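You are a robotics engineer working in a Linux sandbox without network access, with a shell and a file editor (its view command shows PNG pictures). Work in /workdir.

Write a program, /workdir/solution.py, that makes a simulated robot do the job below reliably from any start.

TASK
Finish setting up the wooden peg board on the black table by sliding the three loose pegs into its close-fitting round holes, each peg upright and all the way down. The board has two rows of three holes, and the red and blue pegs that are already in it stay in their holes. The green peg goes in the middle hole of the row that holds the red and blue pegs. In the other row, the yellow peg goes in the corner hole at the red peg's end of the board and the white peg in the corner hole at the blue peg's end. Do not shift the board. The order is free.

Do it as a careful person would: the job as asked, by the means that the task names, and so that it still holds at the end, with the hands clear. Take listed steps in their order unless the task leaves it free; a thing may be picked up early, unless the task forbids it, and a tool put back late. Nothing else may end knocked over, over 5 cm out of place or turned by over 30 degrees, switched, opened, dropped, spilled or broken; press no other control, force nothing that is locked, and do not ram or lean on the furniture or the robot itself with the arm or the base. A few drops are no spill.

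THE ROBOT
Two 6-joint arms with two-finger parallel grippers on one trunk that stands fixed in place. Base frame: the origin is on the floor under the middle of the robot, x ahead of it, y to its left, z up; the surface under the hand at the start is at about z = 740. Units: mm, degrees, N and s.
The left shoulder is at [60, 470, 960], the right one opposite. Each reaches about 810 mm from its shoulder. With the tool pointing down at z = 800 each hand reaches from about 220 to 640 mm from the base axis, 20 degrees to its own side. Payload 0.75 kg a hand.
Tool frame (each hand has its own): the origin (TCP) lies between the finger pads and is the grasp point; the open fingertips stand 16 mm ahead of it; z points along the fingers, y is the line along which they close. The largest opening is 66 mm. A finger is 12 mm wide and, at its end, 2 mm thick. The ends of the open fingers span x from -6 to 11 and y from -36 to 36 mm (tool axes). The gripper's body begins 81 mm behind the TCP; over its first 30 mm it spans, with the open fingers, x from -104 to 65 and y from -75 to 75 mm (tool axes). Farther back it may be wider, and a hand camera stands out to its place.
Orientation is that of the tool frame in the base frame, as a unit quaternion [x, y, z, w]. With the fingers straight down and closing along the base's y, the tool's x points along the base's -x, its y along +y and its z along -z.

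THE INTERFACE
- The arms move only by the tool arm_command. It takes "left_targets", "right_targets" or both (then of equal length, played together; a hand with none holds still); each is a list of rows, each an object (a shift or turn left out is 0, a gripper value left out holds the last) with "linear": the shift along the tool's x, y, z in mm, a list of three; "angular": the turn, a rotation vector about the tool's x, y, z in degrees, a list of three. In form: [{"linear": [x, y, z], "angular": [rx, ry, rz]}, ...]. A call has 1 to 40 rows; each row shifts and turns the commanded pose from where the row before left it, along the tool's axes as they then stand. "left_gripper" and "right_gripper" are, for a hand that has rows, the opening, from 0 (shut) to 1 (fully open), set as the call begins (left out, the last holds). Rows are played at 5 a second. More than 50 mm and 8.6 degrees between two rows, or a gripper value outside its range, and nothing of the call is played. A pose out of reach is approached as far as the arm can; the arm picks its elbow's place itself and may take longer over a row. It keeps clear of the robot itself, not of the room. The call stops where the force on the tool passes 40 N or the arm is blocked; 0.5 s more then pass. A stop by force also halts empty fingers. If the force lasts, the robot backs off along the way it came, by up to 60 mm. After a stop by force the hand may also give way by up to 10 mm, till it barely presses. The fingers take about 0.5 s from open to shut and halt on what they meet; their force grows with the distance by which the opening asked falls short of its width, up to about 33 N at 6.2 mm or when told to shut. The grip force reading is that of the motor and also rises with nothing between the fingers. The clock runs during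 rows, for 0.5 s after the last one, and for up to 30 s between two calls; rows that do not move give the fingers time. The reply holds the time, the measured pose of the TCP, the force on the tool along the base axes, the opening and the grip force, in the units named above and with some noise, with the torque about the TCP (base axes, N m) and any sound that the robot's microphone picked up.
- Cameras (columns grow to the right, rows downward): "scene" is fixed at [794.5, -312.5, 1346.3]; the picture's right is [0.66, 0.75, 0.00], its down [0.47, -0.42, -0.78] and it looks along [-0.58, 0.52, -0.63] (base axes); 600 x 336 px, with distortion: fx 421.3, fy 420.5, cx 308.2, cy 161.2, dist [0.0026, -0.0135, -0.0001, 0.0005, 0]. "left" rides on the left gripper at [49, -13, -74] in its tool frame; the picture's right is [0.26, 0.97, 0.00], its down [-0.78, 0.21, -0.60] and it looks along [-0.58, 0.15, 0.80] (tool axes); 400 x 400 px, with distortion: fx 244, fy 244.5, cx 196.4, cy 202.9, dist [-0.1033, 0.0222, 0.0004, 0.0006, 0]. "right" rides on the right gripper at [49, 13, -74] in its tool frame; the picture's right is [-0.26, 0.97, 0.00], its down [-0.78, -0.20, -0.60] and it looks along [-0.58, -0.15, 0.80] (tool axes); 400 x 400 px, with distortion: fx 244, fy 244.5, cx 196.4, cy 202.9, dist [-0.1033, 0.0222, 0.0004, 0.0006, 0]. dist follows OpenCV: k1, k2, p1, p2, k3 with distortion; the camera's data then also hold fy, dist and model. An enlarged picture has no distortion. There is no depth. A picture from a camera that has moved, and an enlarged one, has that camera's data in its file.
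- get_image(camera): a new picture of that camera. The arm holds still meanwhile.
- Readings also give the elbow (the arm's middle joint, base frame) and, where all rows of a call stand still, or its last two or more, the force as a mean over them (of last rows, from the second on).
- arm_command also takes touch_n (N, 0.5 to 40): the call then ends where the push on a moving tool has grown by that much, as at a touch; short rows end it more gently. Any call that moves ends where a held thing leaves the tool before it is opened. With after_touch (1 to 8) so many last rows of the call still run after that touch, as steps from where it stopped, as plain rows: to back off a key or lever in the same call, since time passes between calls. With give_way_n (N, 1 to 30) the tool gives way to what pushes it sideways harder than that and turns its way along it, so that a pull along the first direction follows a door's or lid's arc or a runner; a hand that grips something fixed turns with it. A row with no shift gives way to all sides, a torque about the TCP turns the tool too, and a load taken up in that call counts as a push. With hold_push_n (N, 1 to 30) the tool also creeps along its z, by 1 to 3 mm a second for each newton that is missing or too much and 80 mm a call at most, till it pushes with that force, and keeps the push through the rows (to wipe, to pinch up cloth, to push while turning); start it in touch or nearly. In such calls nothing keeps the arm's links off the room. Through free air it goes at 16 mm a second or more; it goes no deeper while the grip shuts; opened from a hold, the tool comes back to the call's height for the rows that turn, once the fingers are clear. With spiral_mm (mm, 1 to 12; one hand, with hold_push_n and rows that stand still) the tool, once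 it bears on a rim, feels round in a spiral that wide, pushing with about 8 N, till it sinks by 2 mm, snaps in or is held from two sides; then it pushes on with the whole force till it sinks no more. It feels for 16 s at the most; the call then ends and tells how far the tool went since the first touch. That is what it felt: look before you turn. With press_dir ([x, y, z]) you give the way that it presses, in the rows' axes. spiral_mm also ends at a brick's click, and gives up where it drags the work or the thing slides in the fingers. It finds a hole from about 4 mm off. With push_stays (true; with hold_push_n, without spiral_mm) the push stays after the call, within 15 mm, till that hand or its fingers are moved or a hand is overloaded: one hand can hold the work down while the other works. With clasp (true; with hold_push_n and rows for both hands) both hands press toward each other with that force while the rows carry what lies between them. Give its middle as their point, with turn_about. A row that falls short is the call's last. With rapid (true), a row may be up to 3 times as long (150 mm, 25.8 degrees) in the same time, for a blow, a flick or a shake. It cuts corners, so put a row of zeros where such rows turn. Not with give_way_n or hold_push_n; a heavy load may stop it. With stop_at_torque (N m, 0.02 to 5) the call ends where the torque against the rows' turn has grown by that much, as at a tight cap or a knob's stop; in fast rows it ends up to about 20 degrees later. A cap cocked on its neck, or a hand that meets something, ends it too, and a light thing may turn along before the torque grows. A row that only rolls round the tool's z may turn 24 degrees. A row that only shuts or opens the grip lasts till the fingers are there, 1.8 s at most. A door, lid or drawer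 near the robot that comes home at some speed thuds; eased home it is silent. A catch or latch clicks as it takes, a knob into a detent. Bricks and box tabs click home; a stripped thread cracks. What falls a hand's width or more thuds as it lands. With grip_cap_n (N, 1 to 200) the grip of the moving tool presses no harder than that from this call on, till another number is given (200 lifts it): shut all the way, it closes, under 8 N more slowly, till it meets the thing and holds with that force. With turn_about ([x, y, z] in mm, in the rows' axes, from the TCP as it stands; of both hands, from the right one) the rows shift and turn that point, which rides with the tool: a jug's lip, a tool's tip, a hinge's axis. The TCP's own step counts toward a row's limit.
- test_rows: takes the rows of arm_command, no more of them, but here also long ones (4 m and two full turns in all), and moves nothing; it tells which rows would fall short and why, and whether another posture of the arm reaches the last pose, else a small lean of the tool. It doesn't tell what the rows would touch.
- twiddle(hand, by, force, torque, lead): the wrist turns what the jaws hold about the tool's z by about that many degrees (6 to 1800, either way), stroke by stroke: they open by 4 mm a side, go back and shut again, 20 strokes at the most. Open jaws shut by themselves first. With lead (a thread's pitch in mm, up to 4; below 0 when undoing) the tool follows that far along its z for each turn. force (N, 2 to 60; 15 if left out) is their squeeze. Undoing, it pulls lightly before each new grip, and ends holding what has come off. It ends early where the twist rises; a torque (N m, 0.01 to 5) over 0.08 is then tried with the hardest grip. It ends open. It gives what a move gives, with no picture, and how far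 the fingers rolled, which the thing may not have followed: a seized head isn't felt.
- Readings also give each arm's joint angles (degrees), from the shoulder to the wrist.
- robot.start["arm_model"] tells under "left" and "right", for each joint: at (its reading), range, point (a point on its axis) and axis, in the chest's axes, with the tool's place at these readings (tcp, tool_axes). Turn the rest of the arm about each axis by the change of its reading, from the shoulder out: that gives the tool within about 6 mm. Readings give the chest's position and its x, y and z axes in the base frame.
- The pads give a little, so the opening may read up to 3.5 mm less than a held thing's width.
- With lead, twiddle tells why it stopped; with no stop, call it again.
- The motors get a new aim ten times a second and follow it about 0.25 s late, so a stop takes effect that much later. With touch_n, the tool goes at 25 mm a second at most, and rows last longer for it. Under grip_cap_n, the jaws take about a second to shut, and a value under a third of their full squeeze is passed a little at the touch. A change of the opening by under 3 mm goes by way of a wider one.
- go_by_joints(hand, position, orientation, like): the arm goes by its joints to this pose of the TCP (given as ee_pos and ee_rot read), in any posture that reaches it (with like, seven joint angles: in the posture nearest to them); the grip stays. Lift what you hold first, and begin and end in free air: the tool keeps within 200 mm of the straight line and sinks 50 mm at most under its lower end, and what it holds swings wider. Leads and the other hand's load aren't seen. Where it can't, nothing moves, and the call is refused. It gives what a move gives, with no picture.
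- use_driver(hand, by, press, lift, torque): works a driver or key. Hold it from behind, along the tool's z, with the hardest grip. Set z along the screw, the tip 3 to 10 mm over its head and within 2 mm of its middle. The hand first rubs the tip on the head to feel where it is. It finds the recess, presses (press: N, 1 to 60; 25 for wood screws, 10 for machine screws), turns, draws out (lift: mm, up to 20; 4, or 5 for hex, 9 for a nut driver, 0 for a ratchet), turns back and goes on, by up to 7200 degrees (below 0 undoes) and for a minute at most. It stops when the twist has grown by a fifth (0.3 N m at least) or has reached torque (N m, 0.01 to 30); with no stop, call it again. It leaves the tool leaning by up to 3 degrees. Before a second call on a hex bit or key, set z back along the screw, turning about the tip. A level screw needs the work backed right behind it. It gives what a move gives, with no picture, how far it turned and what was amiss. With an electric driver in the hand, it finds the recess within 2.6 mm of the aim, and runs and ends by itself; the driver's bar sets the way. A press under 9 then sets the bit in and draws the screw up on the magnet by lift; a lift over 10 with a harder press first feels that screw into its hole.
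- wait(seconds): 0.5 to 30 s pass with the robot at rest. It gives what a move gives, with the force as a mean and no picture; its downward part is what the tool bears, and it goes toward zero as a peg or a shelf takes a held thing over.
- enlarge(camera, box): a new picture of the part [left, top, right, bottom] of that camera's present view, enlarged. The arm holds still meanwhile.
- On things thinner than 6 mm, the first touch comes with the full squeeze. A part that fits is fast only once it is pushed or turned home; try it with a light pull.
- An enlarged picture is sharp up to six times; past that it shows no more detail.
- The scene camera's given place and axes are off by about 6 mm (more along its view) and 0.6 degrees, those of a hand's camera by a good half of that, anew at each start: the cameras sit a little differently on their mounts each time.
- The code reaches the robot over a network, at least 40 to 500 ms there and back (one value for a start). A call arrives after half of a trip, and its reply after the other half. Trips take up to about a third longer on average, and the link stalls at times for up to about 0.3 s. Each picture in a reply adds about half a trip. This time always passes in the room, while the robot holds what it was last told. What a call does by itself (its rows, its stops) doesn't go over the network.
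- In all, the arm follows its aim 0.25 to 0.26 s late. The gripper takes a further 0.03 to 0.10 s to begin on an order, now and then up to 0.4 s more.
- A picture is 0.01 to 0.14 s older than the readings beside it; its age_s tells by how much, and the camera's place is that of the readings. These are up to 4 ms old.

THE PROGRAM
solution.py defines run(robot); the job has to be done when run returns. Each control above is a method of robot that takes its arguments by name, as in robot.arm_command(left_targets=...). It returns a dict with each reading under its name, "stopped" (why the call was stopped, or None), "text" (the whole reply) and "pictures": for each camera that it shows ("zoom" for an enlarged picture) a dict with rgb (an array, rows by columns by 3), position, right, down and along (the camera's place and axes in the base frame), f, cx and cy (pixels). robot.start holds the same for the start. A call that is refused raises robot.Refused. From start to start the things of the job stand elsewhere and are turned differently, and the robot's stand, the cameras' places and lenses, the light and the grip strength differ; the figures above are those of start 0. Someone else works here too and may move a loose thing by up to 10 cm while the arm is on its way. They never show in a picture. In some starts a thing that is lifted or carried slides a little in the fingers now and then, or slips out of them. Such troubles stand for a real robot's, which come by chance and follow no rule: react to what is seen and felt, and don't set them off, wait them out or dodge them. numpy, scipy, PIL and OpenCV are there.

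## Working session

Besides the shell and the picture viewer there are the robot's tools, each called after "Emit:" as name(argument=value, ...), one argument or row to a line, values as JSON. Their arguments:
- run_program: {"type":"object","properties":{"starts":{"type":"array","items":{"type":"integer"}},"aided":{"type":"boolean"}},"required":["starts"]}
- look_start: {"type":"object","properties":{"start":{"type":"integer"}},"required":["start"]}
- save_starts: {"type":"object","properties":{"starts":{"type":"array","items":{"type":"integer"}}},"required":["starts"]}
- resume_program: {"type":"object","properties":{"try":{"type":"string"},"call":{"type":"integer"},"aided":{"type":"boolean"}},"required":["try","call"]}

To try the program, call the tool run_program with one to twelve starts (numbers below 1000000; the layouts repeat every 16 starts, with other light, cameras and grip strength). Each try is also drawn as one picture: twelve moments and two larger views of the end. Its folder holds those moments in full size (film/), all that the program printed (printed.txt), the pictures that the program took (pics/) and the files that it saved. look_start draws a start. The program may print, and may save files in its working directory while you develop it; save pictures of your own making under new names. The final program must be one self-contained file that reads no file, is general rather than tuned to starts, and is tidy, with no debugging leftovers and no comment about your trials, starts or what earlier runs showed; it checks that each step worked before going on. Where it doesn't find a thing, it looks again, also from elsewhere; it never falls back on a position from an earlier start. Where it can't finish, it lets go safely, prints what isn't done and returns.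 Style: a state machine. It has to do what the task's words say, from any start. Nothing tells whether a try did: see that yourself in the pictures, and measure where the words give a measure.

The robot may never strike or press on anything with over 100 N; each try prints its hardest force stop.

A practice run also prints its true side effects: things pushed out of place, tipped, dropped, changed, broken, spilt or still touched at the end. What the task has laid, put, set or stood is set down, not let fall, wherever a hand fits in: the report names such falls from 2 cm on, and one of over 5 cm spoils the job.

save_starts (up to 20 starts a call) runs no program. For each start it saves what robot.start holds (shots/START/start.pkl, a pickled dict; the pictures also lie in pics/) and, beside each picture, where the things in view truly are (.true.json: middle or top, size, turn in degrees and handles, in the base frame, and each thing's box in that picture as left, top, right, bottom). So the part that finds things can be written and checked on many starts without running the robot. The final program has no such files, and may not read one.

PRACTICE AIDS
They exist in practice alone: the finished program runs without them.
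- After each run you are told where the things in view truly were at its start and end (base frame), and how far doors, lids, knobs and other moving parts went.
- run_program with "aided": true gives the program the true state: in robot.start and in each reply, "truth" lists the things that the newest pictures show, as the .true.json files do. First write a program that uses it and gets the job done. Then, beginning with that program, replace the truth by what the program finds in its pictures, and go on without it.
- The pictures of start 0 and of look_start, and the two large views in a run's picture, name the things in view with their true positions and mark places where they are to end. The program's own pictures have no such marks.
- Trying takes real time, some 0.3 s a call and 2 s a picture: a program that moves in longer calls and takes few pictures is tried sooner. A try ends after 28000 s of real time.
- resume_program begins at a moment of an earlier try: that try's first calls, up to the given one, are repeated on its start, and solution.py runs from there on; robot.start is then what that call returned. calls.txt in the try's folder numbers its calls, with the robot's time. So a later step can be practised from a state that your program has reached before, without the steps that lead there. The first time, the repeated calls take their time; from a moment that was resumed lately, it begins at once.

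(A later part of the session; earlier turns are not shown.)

```bash
cd /workdir; cut -c1-165 runs/009_start3/trace.txt | sed -n 6,135p | grep -v "decide\|carry g"
```

```text
[11]     loose {'green': ([432.0, -85.0, 770.0], 'up'), 'white': ([283.0, -133.0, 770.0], 'up'), 'yellow': ([301.0, 212.0, 770.0], 'up')} []
[11] inspect green right tcp [ 329.7 -450.5  997.6] w 65.8 grip [16.  -0.  46.5] 20.0
[19]       ~ travel want [-25.4 499.2 -60.6] err [-1.4 -1.1 -6.8] [ 0.9 -0.3 -0.2] lead [-0.09, -0.7, -0.29, 0.11, -0.07, 0.03] F18
[19]     fit_board v11 [275.7  67.2 766.1] n[ 2.4 -1.1] yaw -5.3 ag 1.00
[19]     find_board v14 [282.6  81.  766. ]
[19] choose green right tcp [267.   44.4 930. ] w 65.8 grip [16.  -0.  46.5] 20.0
[19]     loose {'green': ([432.0, -101.0, 770.0], 'up'), 'white': ([283.0, -150.0, 770.0], 'up'), 'yellow': ([301.0, 195.0, 770.0], 'up')} []
[19] approach green right tcp [267.   44.4 930. ] w 65.8 grip [12.6 -0.  47.6] 15.0
[26]       ~ travel want [ -98.4 -192.5  -27.6] err [ 0.8 -0.2  2.1] [-0.5 -0.2  0.3] lead [0.16, -0.17, 0.17, -0.54, -0.1, 0.18] F2
[26]     fit_peg v20 green [ 433.1 -104.2  741.6] d[ 0.9 -3.2  1.6] ax[ 0.5 -0.2] ag 0.94
[29]       ~ travel want [ 14.5  -4.7 -63.3] err [-1.   1.3 -3.3] [-0.1 -0.6 -0. ] lead [0.1, -0.64, 0.0, -0.74, -0.02, 0.36] F10
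[29]     fit_peg v25 green [ 434.5 -103.3  740.9] d[ 1.2  1.  -0.7] ax[ 0.4 -0.1] ag 0.94
[31]       ~ travel want [ 15.6  -2.7 -45.7] err [-1.1  1.1 -3.7] [ 0.1 -0.5 -0.4] lead [0.1, -0.87, 0.17, -0.79, -0.2, 0.8] F4
[31]     fit_peg v30 green [ 435.1 -102.2  740.7] d[ 0.4  1.1 -0.2] ax[-0.  0.] ag 0.89
[31] grasp green right tcp [ 433.  -103.4  786.4] w 42.1 grip [12.6 -0.  47.6] 15.0
[33]       ~ travel want [ 2.3 -0.6  3.5] err [ 1.   0.8 -2.8] [-0.6  0.2 -0. ] lead [0.0, -0.2, 0.0, -0.27, 0.04, 0.08] F1
[36]       ~ trim want [-1.  -0.8  2.8] err [-1.8  0.8 -3.3] [-0.1 -0.6 -0.5] lead [0.0, -0.3, 0.0, -0.69, -0.35, 0.6] F11
[38]       ~ travel want [ 1.8 -0.8  3.3] err [-0.1  0.3 -2.4] [-2.  -1.6 -0.7] lead [-0.0, -0.3, 0.0, -0.22, -0.06, 0.03] F12
[40]       ~ travel want [ 0.1 -0.3  2.4] err [ 0.8  0.5 -2.3] [-1.8 -1.  -0.6] lead [0.03, -0.3, 0.0, -0.68, 0.15, 0.82] F6
[41]       ~ travel want [-0.8 -0.5  2.3] err [-1.3  1.8 -2.6] [-1.4 -1.5 -0.6] lead [0.07, -0.3, 0.0, -0.19, -0.32, -0.05] F7
[43]       ~ travel want [ 1.3 -1.8  2.6] err [-0.7  2.7 -2.5] [-1.4 -1.2 -0.7] lead [0.15, -0.3, 0.0, -0.74, -0.07, 0.64] F7
[46]       ~ trim want [ 0.7 -2.7  2.5] err [-1.   4.2 -2.8] [-0.4 -0.5 -1.6] lead [0.02, -0.3, 0.0, -0.85, -0.01, 0.7] F1
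[48]       ~ trim want [ 1.  -4.2  2.8] err [-0.8  3.8 -3. ] [ 0.8  0.9 -2.4] lead [0.02, -0.3, -0.1, -0.46, 0.1, 0.2] F3
[50] lift green right tcp [ 431.4 -100.1  786.8] w 17.7 grip [11.   0.6 45. ] 15.2
[53]       ~ slide want [ 0.   0.  43.5] err [-1.1  3.6 -1.6]  lead [0.12, -0.4, -0.1, -0.65, 0.04, 0.6] F8
[53]     fit_peg v52 green [428.3 -98.3 783.9] d[ 0.1 -0.3  1.3] ax[-0.5 -0.4] ag 0.87
[57]       ~ travel want [19.2 87.9  0.3] err [-3.5  1.6 -4.8] [ 0.9 -0.1  0.3] lead [0.13, -0.74, -0.05, -0.11, -0.13, 0.42] F6
[57]     fit_peg v57 green [376.1 -24.  779.3] d[ 0.2 -0.1 -0. ] ax[-0.5  0.9] ag 0.83
[57]     fit_board v57 [294.7  77.5 763. ] n[0. 0.] yaw -5.3 ag 0.00
[60]       ~ travel want [31.1 68.2  4.9] err [-4.8  2.7 -5. ] [ 1.  -0.   0.3] lead [0.12, -0.46, -0.69, -0.17, 0.15, 0.24] F11
[60]     fit_peg v63 green [333.6  38.5 779.4] d[-0.  0.  0.] ax[-0.2  1.1] ag 0.85
[60]     fit_board v63 [285.4  71.  767.3] n[0.8 0.2] yaw -6.0 ag 1.00
[63]       ~ travel want [11.4 -1.9  5.7] err [-3.4  1.1 -5.9] [ 0.9 -0.1  0.5] lead [0.27, -0.66, -0.15, -0.24, -0.16, 0.43] F13
[63]     fit_peg v69 green [338.4  45.2 778.6] d[-0.2 -0.   0.2] ax[-0.6  1.4] ag 0.81
[63]     fit_board v69 [285.2  71.7 766. ] n[-0. -0.] yaw -5.9 ag 1.00
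[66]       ~ travel want [ 6.5 38.   5.8] err [-5.2  2.5 -6.7] [ 1.2 -0.   0.3] lead [0.09, -0.71, -0.54, 0.07, -0.07, 0.22] F8
[66]     fit_peg v75 green [303.8  65.1 777.3] d[ 0.1  0.  -0.1] ax[-0.   1.4] ag 0.74
[66]     fit_board v75 [283.2  68.2 766. ] n[-0.3 -0. ] yaw -5.9 ag 1.00
[66] align green right tcp [303.8  66.2 822. ] w 17.7 grip [10.7  0.3 43.6] 14.8
[68]       ~ travel want [ 1.  -2.5 -4.1] err [-1.7  1.  -2.9] [0.8 0.4 0.5] lead [0.1, -0.61, 0.14, 0.12, -0.24, 0.19] F16
[71]       ~ trim want [ 1.7 -1.   2.9] err [-1.3  3.1 -2.3] [1.1 1.  0.6] lead [0.12, -0.3, 0.2, 0.05, -0.28, 0.04] F21
[74]       ~ trim want [ 1.2 -3.1  2.3] err [ 0.9  4.8 -1.5] [1.  2.  0.4] lead [0.02, -0.3, 0.1, 0.11, 0.05, 0.04] F1
[75]       ~ travel want [-0.9 -4.8  1.5] err [-1.9  4.7 -1.6] [ 0.4 -0.   0.5] lead [0.07, -0.36, -0.17, 0.25, -0.15, -0.09] F17
[78]       ~ trim want [ 1.9 -4.7  1.6] err [-1.1  4.5 -1.3] [0.8 1.2 0. ] lead [0.06, -0.3, 0.0, 0.16, -0.3, 0.0] F14
[81]       ~ trim want [ 1.1 -4.5  1.3] err [-0.2  5.2 -1.8] [ 1.1  2.3 -0.3] lead [0.06, -0.3, -0.1, 0.13, 0.0, -0.2] F11
[82]       ~ travel want [ 0.2 -5.2  1.8] err [ 0.1  4.8 -1. ] [-0.6 -1.3 -0.3] lead [-0.04, -0.3, 0.1, 0.3, -0.33, -0.08] F19
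[85]       ~ trim want [-0.1 -4.8  1. ] err [ 0.5  3.3 -0.1] [ 0.2  0.5 -0.7] lead [-0.04, -0.3, 0.2, 0.32, -0.21, -0.15] F3
[85]     fit_peg v95 green [303.4  66.9 772.9] d[ 0.2 -0.1 -0. ] ax[-0.6  0.3] ag 0.79
[85]     fit_board v95 [282.7  68.1 766.1] n[-0.1 -0.2] yaw -6.1 ag 1.00
[89]       ~ trim want [-0.6 -2.9  0.3] err [ 0.6  4.6 -0.4] [ 0.9  1.2 -0.1] lead [-0.04, -0.3, 0.1, 0.23, -0.1, -0.25] F11
[92]       ~ trim want [-0.6 -4.6  0.4] err [ 1.   4.5 -0.2] [ 1.2  2.2 -0.1] lead [0.06, -0.3, -0.1, 0.04, 0.22, 0.05] F3
[93]       ~ travel want [-1.  -4.5  0.2] err [-1.3  5.  -0.4] [ 0.7 -0.3  0.6] lead [0.06, -0.3, 0.05, 0.19, -0.21, -0.24] F12
[96]       ~ trim want [ 1.3 -5.   0.4] err [-0.7  4.1 -1.6] [ 1.1  1.  -0. ] lead [0.0, -0.3, -0.21, 0.21, -0.22, -0.05] F12
[99]       ~ trim want [ 0.7 -4.1  1.6] err [-1.8  3.4 -2.7] [ 1.7  2.  -0.4] lead [0.1, -0.3, -0.11, 0.33, -0.32, -0.05] F4
[101]       ~ travel want [ 1.8 -3.4  2.7] err [-0.   4.3 -1.9] [ 0.2 -0.2 -0. ] lead [0.06, -0.52, 0.09, 0.23, -0.15, -0.17] F5
[103]       ~ trim want [ 0.  -4.3  1.9] err [-0.6  4.1 -2.9] [ 0.7  0.8 -0.4] lead [0.2, -0.3, -0.11, 0.17, -0.12, 0.15] F10
[106]       ~ trim want [ 0.6 -4.1  2.9] err [-0.1  4.5 -3. ] [ 0.9  1.6 -0.8] lead [0.1, -0.3, 0.09, 0.02, -0.18, 0.15] F5
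[106]     fit_peg v115 green [301.8  66.6 770.1] d[ 0.1 -0.1  0. ] ax[-1.8  0.9] ag 0.76
[106]     fit_board v115 [282.9  67.8 765.8] n[-0.1 -0.1] yaw -6.2 ag 1.00
[110]       ~ trim want [ 0.  -4.7  2.8] err [-1.4  4.1 -4.4] [ 1.6  2.6 -0.5] lead [0.1, -0.3, -0.21, 0.09, -0.02, 0.05] F1
[112]       ~ travel want [ 1.4 -4.1  4.4] err [-0.4  4.4 -3.4] [-2.  -3.9 -0.9] lead [0.07, -0.3, -0.11, 0.12, -0.08, 0.01] F10
[114]       ~ travel want [ 0.3 -4.4  3.4] err [-0.9  4.1 -2.4] [ 0.7  1.1 -0.2] lead [0.1, -0.54, 0.09, 0.1, -0.06, 0.09] F11
[116]       ~ trim want [ 0.9 -4.1  2.4] err [ 0.4  4.6 -2.6] [ 1.   2.7 -1. ] lead [-0.01, -0.3, 0.09, 0.19, -0.08, 0.1] F11
[118]       ~ travel want [-0.4 -4.6  2.6] err [-1.1  6.7 -2.6] [-1.  -2.  -0.8] lead [0.02, -0.3, -0.11, 0.14, -0.16, 0.1] F8
[120]       ~ travel want [ 1.1 -6.7  2.6] err [0.  2.9 1. ] [0.7 0.8 0. ] lead [0.03, -0.3, 0.28, 0.06, -0.26, 0.06] F9
[122]       ~ trim want [-0.  -2.9 -1. ] err [-0.5  0.9 -0.6] [ 1.4  2.5 -0.2] lead [0.05, -0.3, -0.23, 0.3, 0.15, -0.08] F5
[124]       ~ travel want [ 0.5 -0.9  0.6] err [-0.8  3.4 -1.2] [0.2 0.1 0. ] lead [0.15, -0.3, -0.13, 0.2, 0.06, 0.26] F15
[124]     fit_peg v135 green [302.2  65.4 771.7] d[ 0.  -0.1  0. ] ax[-0.2  0.3] ag 0.75
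[124]     fit_board v135 [282.7  67.9 766.2] n[-0.  0.] yaw -6.2 ag 1.00
[128]       ~ trim want [ 1.1 -3.2  1.3] err [-0.4  3.1 -0.4] [ 0.9  1.4 -0.2] lead [0.15, -0.3, 0.37, 0.24, -0.41, 0.07] F11
[130]       ~ trim want [ 0.4 -3.1  0.4] err [ 0.7  4.7 -0.4] [ 1.   2.3 -0.4] lead [0.15, -0.3, 0.07, 0.05, -0.1, 0.17] F6
[132]       ~ travel want [-0.7 -4.7  0.4] err [-0.   3.  -0.9] [-0.1 -0.3  0.1] lead [0.3, -0.3, -0.13, -0.19, 0.13, 0.56] F11
[135]       ~ trim want [ 0.  -3.   0.9] err [-1.2  5.1 -1.5] [0.4 0.2 0.1] lead [0.15, -0.3, -0.03, 0.15, -0.19, 0.07] F4
[138]       ~ trim want [ 1.1 -5.1  1.5] err [-1.   4.2 -3. ] [ 0.8  1.5 -0.2] lead [0.15, -0.3, -0.13, 0.19, -0.09, 0.17] F8
[140]       ~ trim want [ 1.  -4.2  3. ] err [-0.9  6.  -3.5] [ 1.   2.3 -0.4] lead [0.15, -0.3, -0.13, 0.08, -0.1, 0.17] F7
[142]       ~ travel want [ 0.8 -6.   3.5] err [-2.5  3.9 -3.2] [ 0.3 -0.1  0.1] lead [0.24, -0.3, -0.51, 0.29, 0.16, 0.22] F15
[145]       ~ trim want [ 2.5 -3.8  3.2] err [-1.1  4.1 -2.8] [0.5 0.7 0.1] lead [0.25, -0.3, 0.02, 0.04, -0.47, 0.11] F7
[145]     fit_peg v155 green [301.6  65.5 770.2] d[ 0.1 -0.  -0. ] ax[-0.8  0.5] ag 0.82
[145]     fit_board v155 [282.8  67.8 766. ] n[-0.  -0.1] yaw -6.2 ag 1.00
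[149]       ~ trim want [ 1.  -4.2  2.9] err [-0.6  5.4 -3.5] [ 0.8  1.7 -0.2] lead [0.15, -0.3, -0.08, 0.09, -0.25, 0.21] F3
[151]       ~ trim want [ 0.6 -5.4  3.5] err [-0.   4.7 -4.6] [ 1.   3.  -0.4] lead [0.15, -0.3, -0.28, 0.04, 0.16, 0.01] F6
[153]       ~ travel want [ 0.  -4.7  4.6] err [-1.   5.3 -0.7] [ 0.2 -0.4  0.3] lead [0.23, -0.3, -0.04, -0.01, -0.16, 0.23] F2
[156]       ~ trim want [ 1.  -5.3  0.7] err [ 0.   4.1 -0.9] [0.6 0.8 0. ] lead [0.15, -0.3, -0.08, 0.19, 0.01, -0.01] F6
[159]       ~ trim want [-0.  -4.1  0.9] err [-1.2  5.3 -1.1] [ 1.1  1.5 -0.3] lead [0.25, -0.3, 0.02, 0.14, -0.38, 0.19] F13
[162]       ~ trim want [ 1.2 -5.3  1.1] err [-0.8  5.1 -2.1] [ 1.5  2.8 -0.7] lead [0.05, -0.3, -0.08, 0.14, -0.19, 0.09] F3
[163]       ~ travel want [ 0.8 -5.1  2.1] err [ 0.   4.8 -0.5] [-0.7 -1.7 -0.2] lead [0.32, -0.3, 0.12, 0.03, -0.28, 0.32] F14
[166]       ~ trim want [-0.  -4.8  0.5] err [2.1 1.7 0.6] [-0.3  0.  -0.5] lead [0.15, -0.3, 0.32, 0.05, -0.28, 0.15] F12
[166]     fit_peg v175 green [304.9  67.2 773.9] d[-0.   0.1 -0.1] ax[-0.  -0.3] ag 0.77
[166]     fit_board v175 [282.7  68.2 766.3] n[0.1 0.1] yaw -6.1 ag 1.00
[166] insert green right tcp [305.5  67.  818.2] w 17.6 grip [10.8 -0.1 43.7] 14.9
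[166]     foot-mouth [-0.6  2.2  7.2] tilt [-0.2 -0.4]
[169]       ~ slide want [  0.    0.  -14.2] err [1.7 3.4 6.9]  lead [0.15, 0.39, 0.02, 0.32, -0.23, -0.05] F18
[169]     fit_peg v181 green [302.9  70.1 766.2] d[-0.1 -0.4 -0. ] ax[-0.3  0.1] ag 0.78
[169]     fit_board v181 [282.7  68.1 765.7] n[ 0.  -0.1] yaw -6.2 ag 1.00
[169] lift green right tcp [302.8  69.8 811.1] w 17.6 grip [11.2 -0.2 43.6] 15.5
[172]       ~ slide want [ 0.   0.  17.9] err [-2.1  3.2 -2.7]  lead [0.05, -0.36, -0.38, 0.18, 0.02, 0.05] F12
[172]     fit_peg v187 green [299.   70.  781.4] d[ 0.   0.1 -0. ] ax[-0.6  0.2] ag 0.75
[172]     fit_board v187 [282.5  67.7 765.9] n[0.  0.1] yaw -6.1 ag 1.00
[174]       ~ travel want [-1.8 -8.   2.6] err [-1.8  4.2 -1.9] [ 0.4 -0.2  0.4] lead [0.2, -0.2, -0.48, 0.03, 0.05, 0.05] F6
[174]     fit_peg v193 green [301.   64.9 782. ] d[-0.  -0.1 -0.2] ax[0.5 1. ] ag 0.78
[174]     fit_board v193 [282.8  67.8 766. ] n[-0.   0.1] yaw -6.1 ag 1.00
[174] align green right tcp [301.4  64.7 827.1] w 17.6 grip [11.2 -0.2 43.9] 16.2
[177]       ~ travel want [ 2.1 -4.4 -8.8] err [-1.7  3.1 -6. ] [0.6 0.1 0.4] lead [0.17, -0.83, -0.08, 0.1, -0.13, 0.15] F14
[178]       ~ travel want [ 1.8 -3.1  6. ] err [-1.4  4.4 -3.4] [ 0.   0.1 -0.2] lead [0.08, -0.29, -0.78, 0.0, 0.45, 0.27] F18
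[181]       ~ trim want [ 1.4 -4.4  3.4] err [-2.4  3.3 -5.1] [ 0.7  1.4 -0.6] lead [0.13, -0.31, -0.4, 0.22, -0.17, 0.13] F2
[183]       ~ travel want [ 2.4 -3.3  5.1] err [-2.7  3.8 -2.9] [ 0.3 -0.   0. ] lead [0.24, -0.31, -0.7, 0.28, 0.15, 0.23] F3
[185]       ~ trim want [ 2.7 -3.8  2.9] err [ 0.1  3.8 -2.4] [ 0.3  1.3 -0.5] lead [0.13, -0.31, -0.1, 0.24, -0.21, 0.18] F17
[188]       ~ trim want [-0.1 -3.8  2.4] err [ 1.   4.8 -1.5] [ 0.6  2.3 -1. ] lead [0.03, -0.31, -0.1, 0.22, -0.15, 0.18] F12
[190]       ~ travel want [-1.  -4.8  1.5] err [ 0.3  5.  -1.4] [-0.4 -0.1  0.2] lead [0.26, -0.31, -0.54, -0.0, 0.56, 0.35] F15
[192]       ~ trim want [-0.3 -5.   1.4] err [-0.1  4.4 -1.3] [ 0.3  1.  -0.3] lead [0.13, -0.21, -0.15, 0.33, -0.26, -0.12] F4
[192]     fit_peg v213 green [302.1  66.6 771.9] d[ 0.2  0.  -0.3] ax[-0.8  0.9] ag 0.80
[192]     fit_board v213 [283.2  67.9 766.1] n[ 0.1 -0.1] yaw -6.2 ag 1.00
[196]       ~ trim want [ 0.2 -4.7  1.7] err [-0.7  5.1 -1.9] [ 1.4  1.9 -0.3] lead [0.13, -0.31, -0.35, 0.23, -0.16, 0.08] F8
[198]       ~ travel want [ 0.7 -5.1  1.9] err [-1.   4.8  0.6] [-0.1 -0.1  0.2] lead [0.19, 0.1, -0.82, 0.23, 0.24, 0.14] F5
[201]       ~ trim want [ 1.  -4.8 -0.6] err [-0.8  5.3  0.7] [ 0.1  0.9 -0.2] lead [0.13, -0.31, -0.35, 0.1, -0.21, -0.01] F1
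[204]       ~ trim want [ 0.8 -5.3 -0.7] err [-0.5  4.7 -0.1] [ 0.5  1.9 -0.7] lead [0.23, -0.31, -0.45, -0.08, 0.01, 0.29] F3
[206]       ~ trim want [ 0.5 -4.7  0.1] err [-1.  6.  0.] [ 1.   2.8 -1.2] lead [0.03, -0.31, -0.25, 0.18, -0.33, -0.01] F10
[208]       ~ travel want [ 1. -6. -0.] err [-0.9  6.  -3.8] [ 0.2 -0.2 -0.1] lead [0.17, -0.71, -0.22, 0.03, -0.2, 0.34] F8
[209]       ~ travel want [ 0.9 -6.   3.8] err [ 1.   4.4 -2.8] [-0.9 -1.8  1.8] lead [0.11, -0.31, -0.15, 0.02, -0.18, 0.39] F7
[211]       ~ travel want [-1.  -4.4  2.8] err [-1.3  3.7 -2.6] [ 0.5  0.3 -0.4] lead [0.12, -0.48, -0.25, 0.1, -0.24, 0.1] F8
[211]     fit_peg v233 green [302.5  65.  770.1] d[ 0.1  0.  -0.4] ax[0.2 1.4] ag 0.83
[211]     fit_board v233 [283.2  67.7 765.7] n[ 0.1 -0. ] yaw -6.3 ag 1.00
[215]       ~ trim want [ 1.1 -3.5  2.7] err [ 0.5  2.9 -1.9] [ 1.7  1.4 -0.8] lead [0.06, -0.31, -0.25, 0.18, -0.18, 0.16] F8
[216]       ~ travel want [-0.5 -2.9  1.9] err [-0.3  3.4  2. ] [-0.   0.1 -0.3] lead [0.15, 0.0, -0.48, -0.02, -0.17, 0.36] F7
[219]       ~ trim want [ 0.3 -3.4 -2. ] err [-1.7  1.9 -0. ] [ 0.6  1.3 -0.8] lead [0.16, -0.31, -0.65, 0.25, 0.01, 0.06] F12
[222]       ~ trim want [ 1.7 -1.9  0. ] err [-0.9  4.6 -0.1] [ 0.5  2.  -1.2] lead [0.06, -0.31, -0.35, 0.2, -0.04, 0.16] F3
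```

```bash
cd /workdir; ls; ls runs dev src; wc -l src/*.py; cat build.sh; cat src/0_head.py
```

```text
build.sh
dev
pics
runs
shots
solution.py
src
start0
dev:
an1.py
an2.py
an3.py
an_j.py
an_t.py
b.png
col.py
dry.py
exp1.py
exp2.py
exp3.py
exp4.py
exp_base.py
extra.py
fing0.py
fing1.py
fing2.py
hands.png
kin.py
lib.py
q1.py
q2.py
q3.py
q4.py
q5.py
q6.py
rp0.py
rp1.py
rp2.py
rp3.py
scenes0.png
scenes1.png
t_mask.py
t_plan.py
t_scene.py
t_white.py
tail.py
vis0.py

runs:
002_start0
003_start0
005_start0
006_start0
007_start0
008_start0
009_start1
009_start2
009_start3

src:
0_head.py
1_vision.py
2_arm.py
3_layout.py
4_job.py
  169 src/0_head.py
  411 src/1_vision.py
  207 src/2_arm.py
  109 src/3_layout.py
  407 src/4_job.py
 1303 total
#!/bin/bash
cd /workdir
if [ "$1" = final ]; then cat src/*.py > solution.py; else cat src/*.py dev/tail.py $2 > solution.py; fi
python3 -m py_compile solution.py && wc -l solution.py; rm -rf __pycache__
"""Slide the green, yellow and white pegs into their holes in the peg board.

The scene camera gives a rough map. The hand cameras then fit the outlines of peg and board, which
shows where the hand truly is, and the arm closes the rest with small joint steps. Job is the state
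machine. Lengths are in mm, angles in degrees, poses are 4 x 4 matrices.
"""
import itertools

import cv2
import numpy as np
from numpy.linalg import inv, norm
from scipy.sparse.csgraph import shortest_path
from scipy.spatial.transform import Rotation

ORIGIN, UP = np.zeros(3), np.array([0.0, 0.0, 1.0])
TABLE_Z = 740.0

# A peg's frame lies in the middle of its foot, z along the peg.
PEG_RADIUS, PEG_LENGTH, PEG_CHAMFER = 9.5, 60.0, 0.7

# The board's frame lies in the middle of its top, x toward the row of the red and blue pegs.
BOARD_HALF, BOARD_HEIGHT, BOARD_BEVEL = np.array([50.0, 75.0]), 26.0, 1.0
HOLE_RADIUS, HOLE_DEPTH, HOLE_PITCH = 10.4, 20.0, 48.0
HOLE_OF = {"red": (1, 1), "green": (1, 0), "blue": (1, -1),
           "yellow": (-1, 1), "spare": (-1, 0), "white": (-1, -1)}
FIXED, LOOSE = ("red", "blue"), ("green", "white", "yellow")

# A finger in the tool frame, y counted outward from its pad: the corners of the edges that the hand
# camera sees, those edges (from, to, samples), and the corners of its bulk.
FINGER_CORNERS = np.array([[7.8, 0.7, 18.0], [-1.6, -0.1, 15.9], [-20.4, 5.2, -34.3], [13.4, 15.1, -11.6],
                           [1.8, 1.8, -2.1], [-17.9, 7.4, -55.2], [4.8, 2.8, -14.5]])
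FINGER_EDGES = ((1, 2, 32), (0, 1, 8), (0, 3, 32), (4, 5, 24), (4, 6, 16))
FINGER_BULK = np.array([[7.8, 0.7, 18.0], [-1.6, -0.1, 15.9], [-30.0, 7.5, -60.0], [20.0, 32.0, -45.0],
                        [24.0, 4.0, -45.0], [-30.0, 38.0, -60.0]])
PINCH = np.array([2.0, 0.0, 8.0])
FULL_OPENING, PICK_OPENING, PLACE_OPENING = 66.0, 42.0, 31.0

WORK_AREA = np.array([[190.0, -520.0], [720.0, 520.0]])
SHELF_EDGE = np.array([195.0, 835.0])
HOLD_HEIGHT, HOVER_GAP, ENTRY_DEPTH, ROUTE_GAP, LEAST_SPARE_REACH = 41.0, 7.0, 7.0, 40.0, 16.0
BOARD_Z = TABLE_Z + BOARD_HEIGHT
CARRY_Z, TURNING_Z, FREE_Z = BOARD_Z + 18.0, 870.0, 880.0
MOST_STATES, MOST_MISHAPS, MOST_SURVEYS, MOST_APPROACHES = 220, 15, 9, 9
LEANS = (10, 15, 20, 25, 30, 35)


# ---------------------------------------------------------------- geometry

def unit(v):
    return v / norm(v, axis=-1, keepdims=True)


def pose(rotation=None, position=(0, 0, 0)):
    result = np.eye(4)
    if rotation is not None:
        result[:3, :3] = rotation
    result[:3, 3] = position
    return result


def shifted(frame, by):
    return pose(position=by) @ frame


def apply(frame, points):
    return points @ frame[:3, :3].T + frame[:3, 3]


def turn(vector):
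    return cv2.Rodrigues(np.radians(np.array(vector, float)))[0]


def turn_vector(rotation):
    return Rotation.from_matrix(rotation).as_rotvec(degrees=True)


def squared_up(columns):
    """The rotation whose axes are nearest to these."""
    return Rotation.from_matrix(np.column_stack(columns)).as_matrix()


def difference(goal, frame, point=ORIGIN):
    """The shift of a frame's point and the turn that bring it to the goal, in base axes."""
    return np.append(apply(goal, point) - apply(frame, point), turn_vector(goal[:3, :3] @ frame[:3, :3].T))


def turn_onto(a, b):
    """The smallest rotation that takes direction a to direction b."""
    return Rotation.align_vectors([b], [a])[0].as_matrix()


def angle_between(a, b):
    return np.degrees(np.arccos(np.clip(unit(a) @ unit(b), -1, 1)))


def wrapped(degrees):
    return (degrees + 180) % 360 - 180


def heading(degrees):
    return np.array([np.cos(np.radians(degrees)), np.sin(np.radians(degrees)), 0.0])


def bearing(vector):
    return np.degrees(np.arctan2(vector[1], vector[0]))


def ring(radius, count, z=0.0):
    return np.array([radius * heading(a) + z * UP for a in np.arange(count) * 360 / count])


def grid(*axes):
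    return np.stack(np.meshgrid(*axes, indexing="ij"), -1).reshape(-1, len(axes))


def span(reach, step):
    return np.arange(-reach, reach + step / 2, step)


def tool_rotation(azimuth, lean):
    """Fingers down and leaning toward the azimuth, closing across it, the hand camera behind them."""
    z = np.sin(np.radians(lean)) * heading(azimuth) - np.cos(np.radians(lean)) * UP
    y = heading(azimuth + 90)
    return np.column_stack([np.cross(y, z), y, z])


def placing(rotation, point, at):
    """The pose of that rotation which brings one of its points to a place."""
    return pose(rotation, at - rotation @ point)


def peg_body(start=0.0):
    slim = PEG_RADIUS - PEG_CHAMFER
    return np.vstack([ring(slim, 48, start), ring(PEG_RADIUS, 48, start + PEG_CHAMFER),
                      ring(PEG_RADIUS, 48, PEG_LENGTH - PEG_CHAMFER), ring(slim, 48, PEG_LENGTH)])


PEG, SEATED_PEG = peg_body(), peg_body(HOLE_DEPTH)
PEG_MIDDLE = UP * PEG_LENGTH / 2
BOARD = grid([-1, 1], [-1, 1], [-1, 0]) * [*BOARD_HALF, BOARD_HEIGHT]
FINGER_POINTS = np.vstack([np.linspace(a, b, 8) for a, b in itertools.combinations(FINGER_BULK, 2)])
PALM_POINTS = grid(np.linspace(-104, 65, 13), np.linspace(-75, 75, 11), [-81, -111])


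class Board:
    """The board's pose, and the side (+1 or -1 along its y) on which the red peg stands."""

    def __init__(self, frame, red_side):
        self.frame, self.red_side = frame, red_side

    def moved(self, frame):
        return Board(frame, self.red_side)

    def hole(self, name):
        """The middle of a hole's rim, in the board's frame."""
        row, column = HOLE_OF[name]
        return HOLE_PITCH * np.array([row / 2, column * self.red_side, 0.0])

    def mouth(self, name):
        return apply(self.frame, self.hole(name))

    def seat(self, name):
        """The pose of a peg that is all the way down in that hole."""
        return self.frame @ pose(position=self.hole(name) - HOLE_DEPTH * UP)

    def distance(self, points):
        """How far points lie outside the board's outline."""
        local = np.abs(apply(inv(self.frame), points)[..., :2])
        return norm(np.maximum(local - BOARD_HALF, 0), axis=-1)
```

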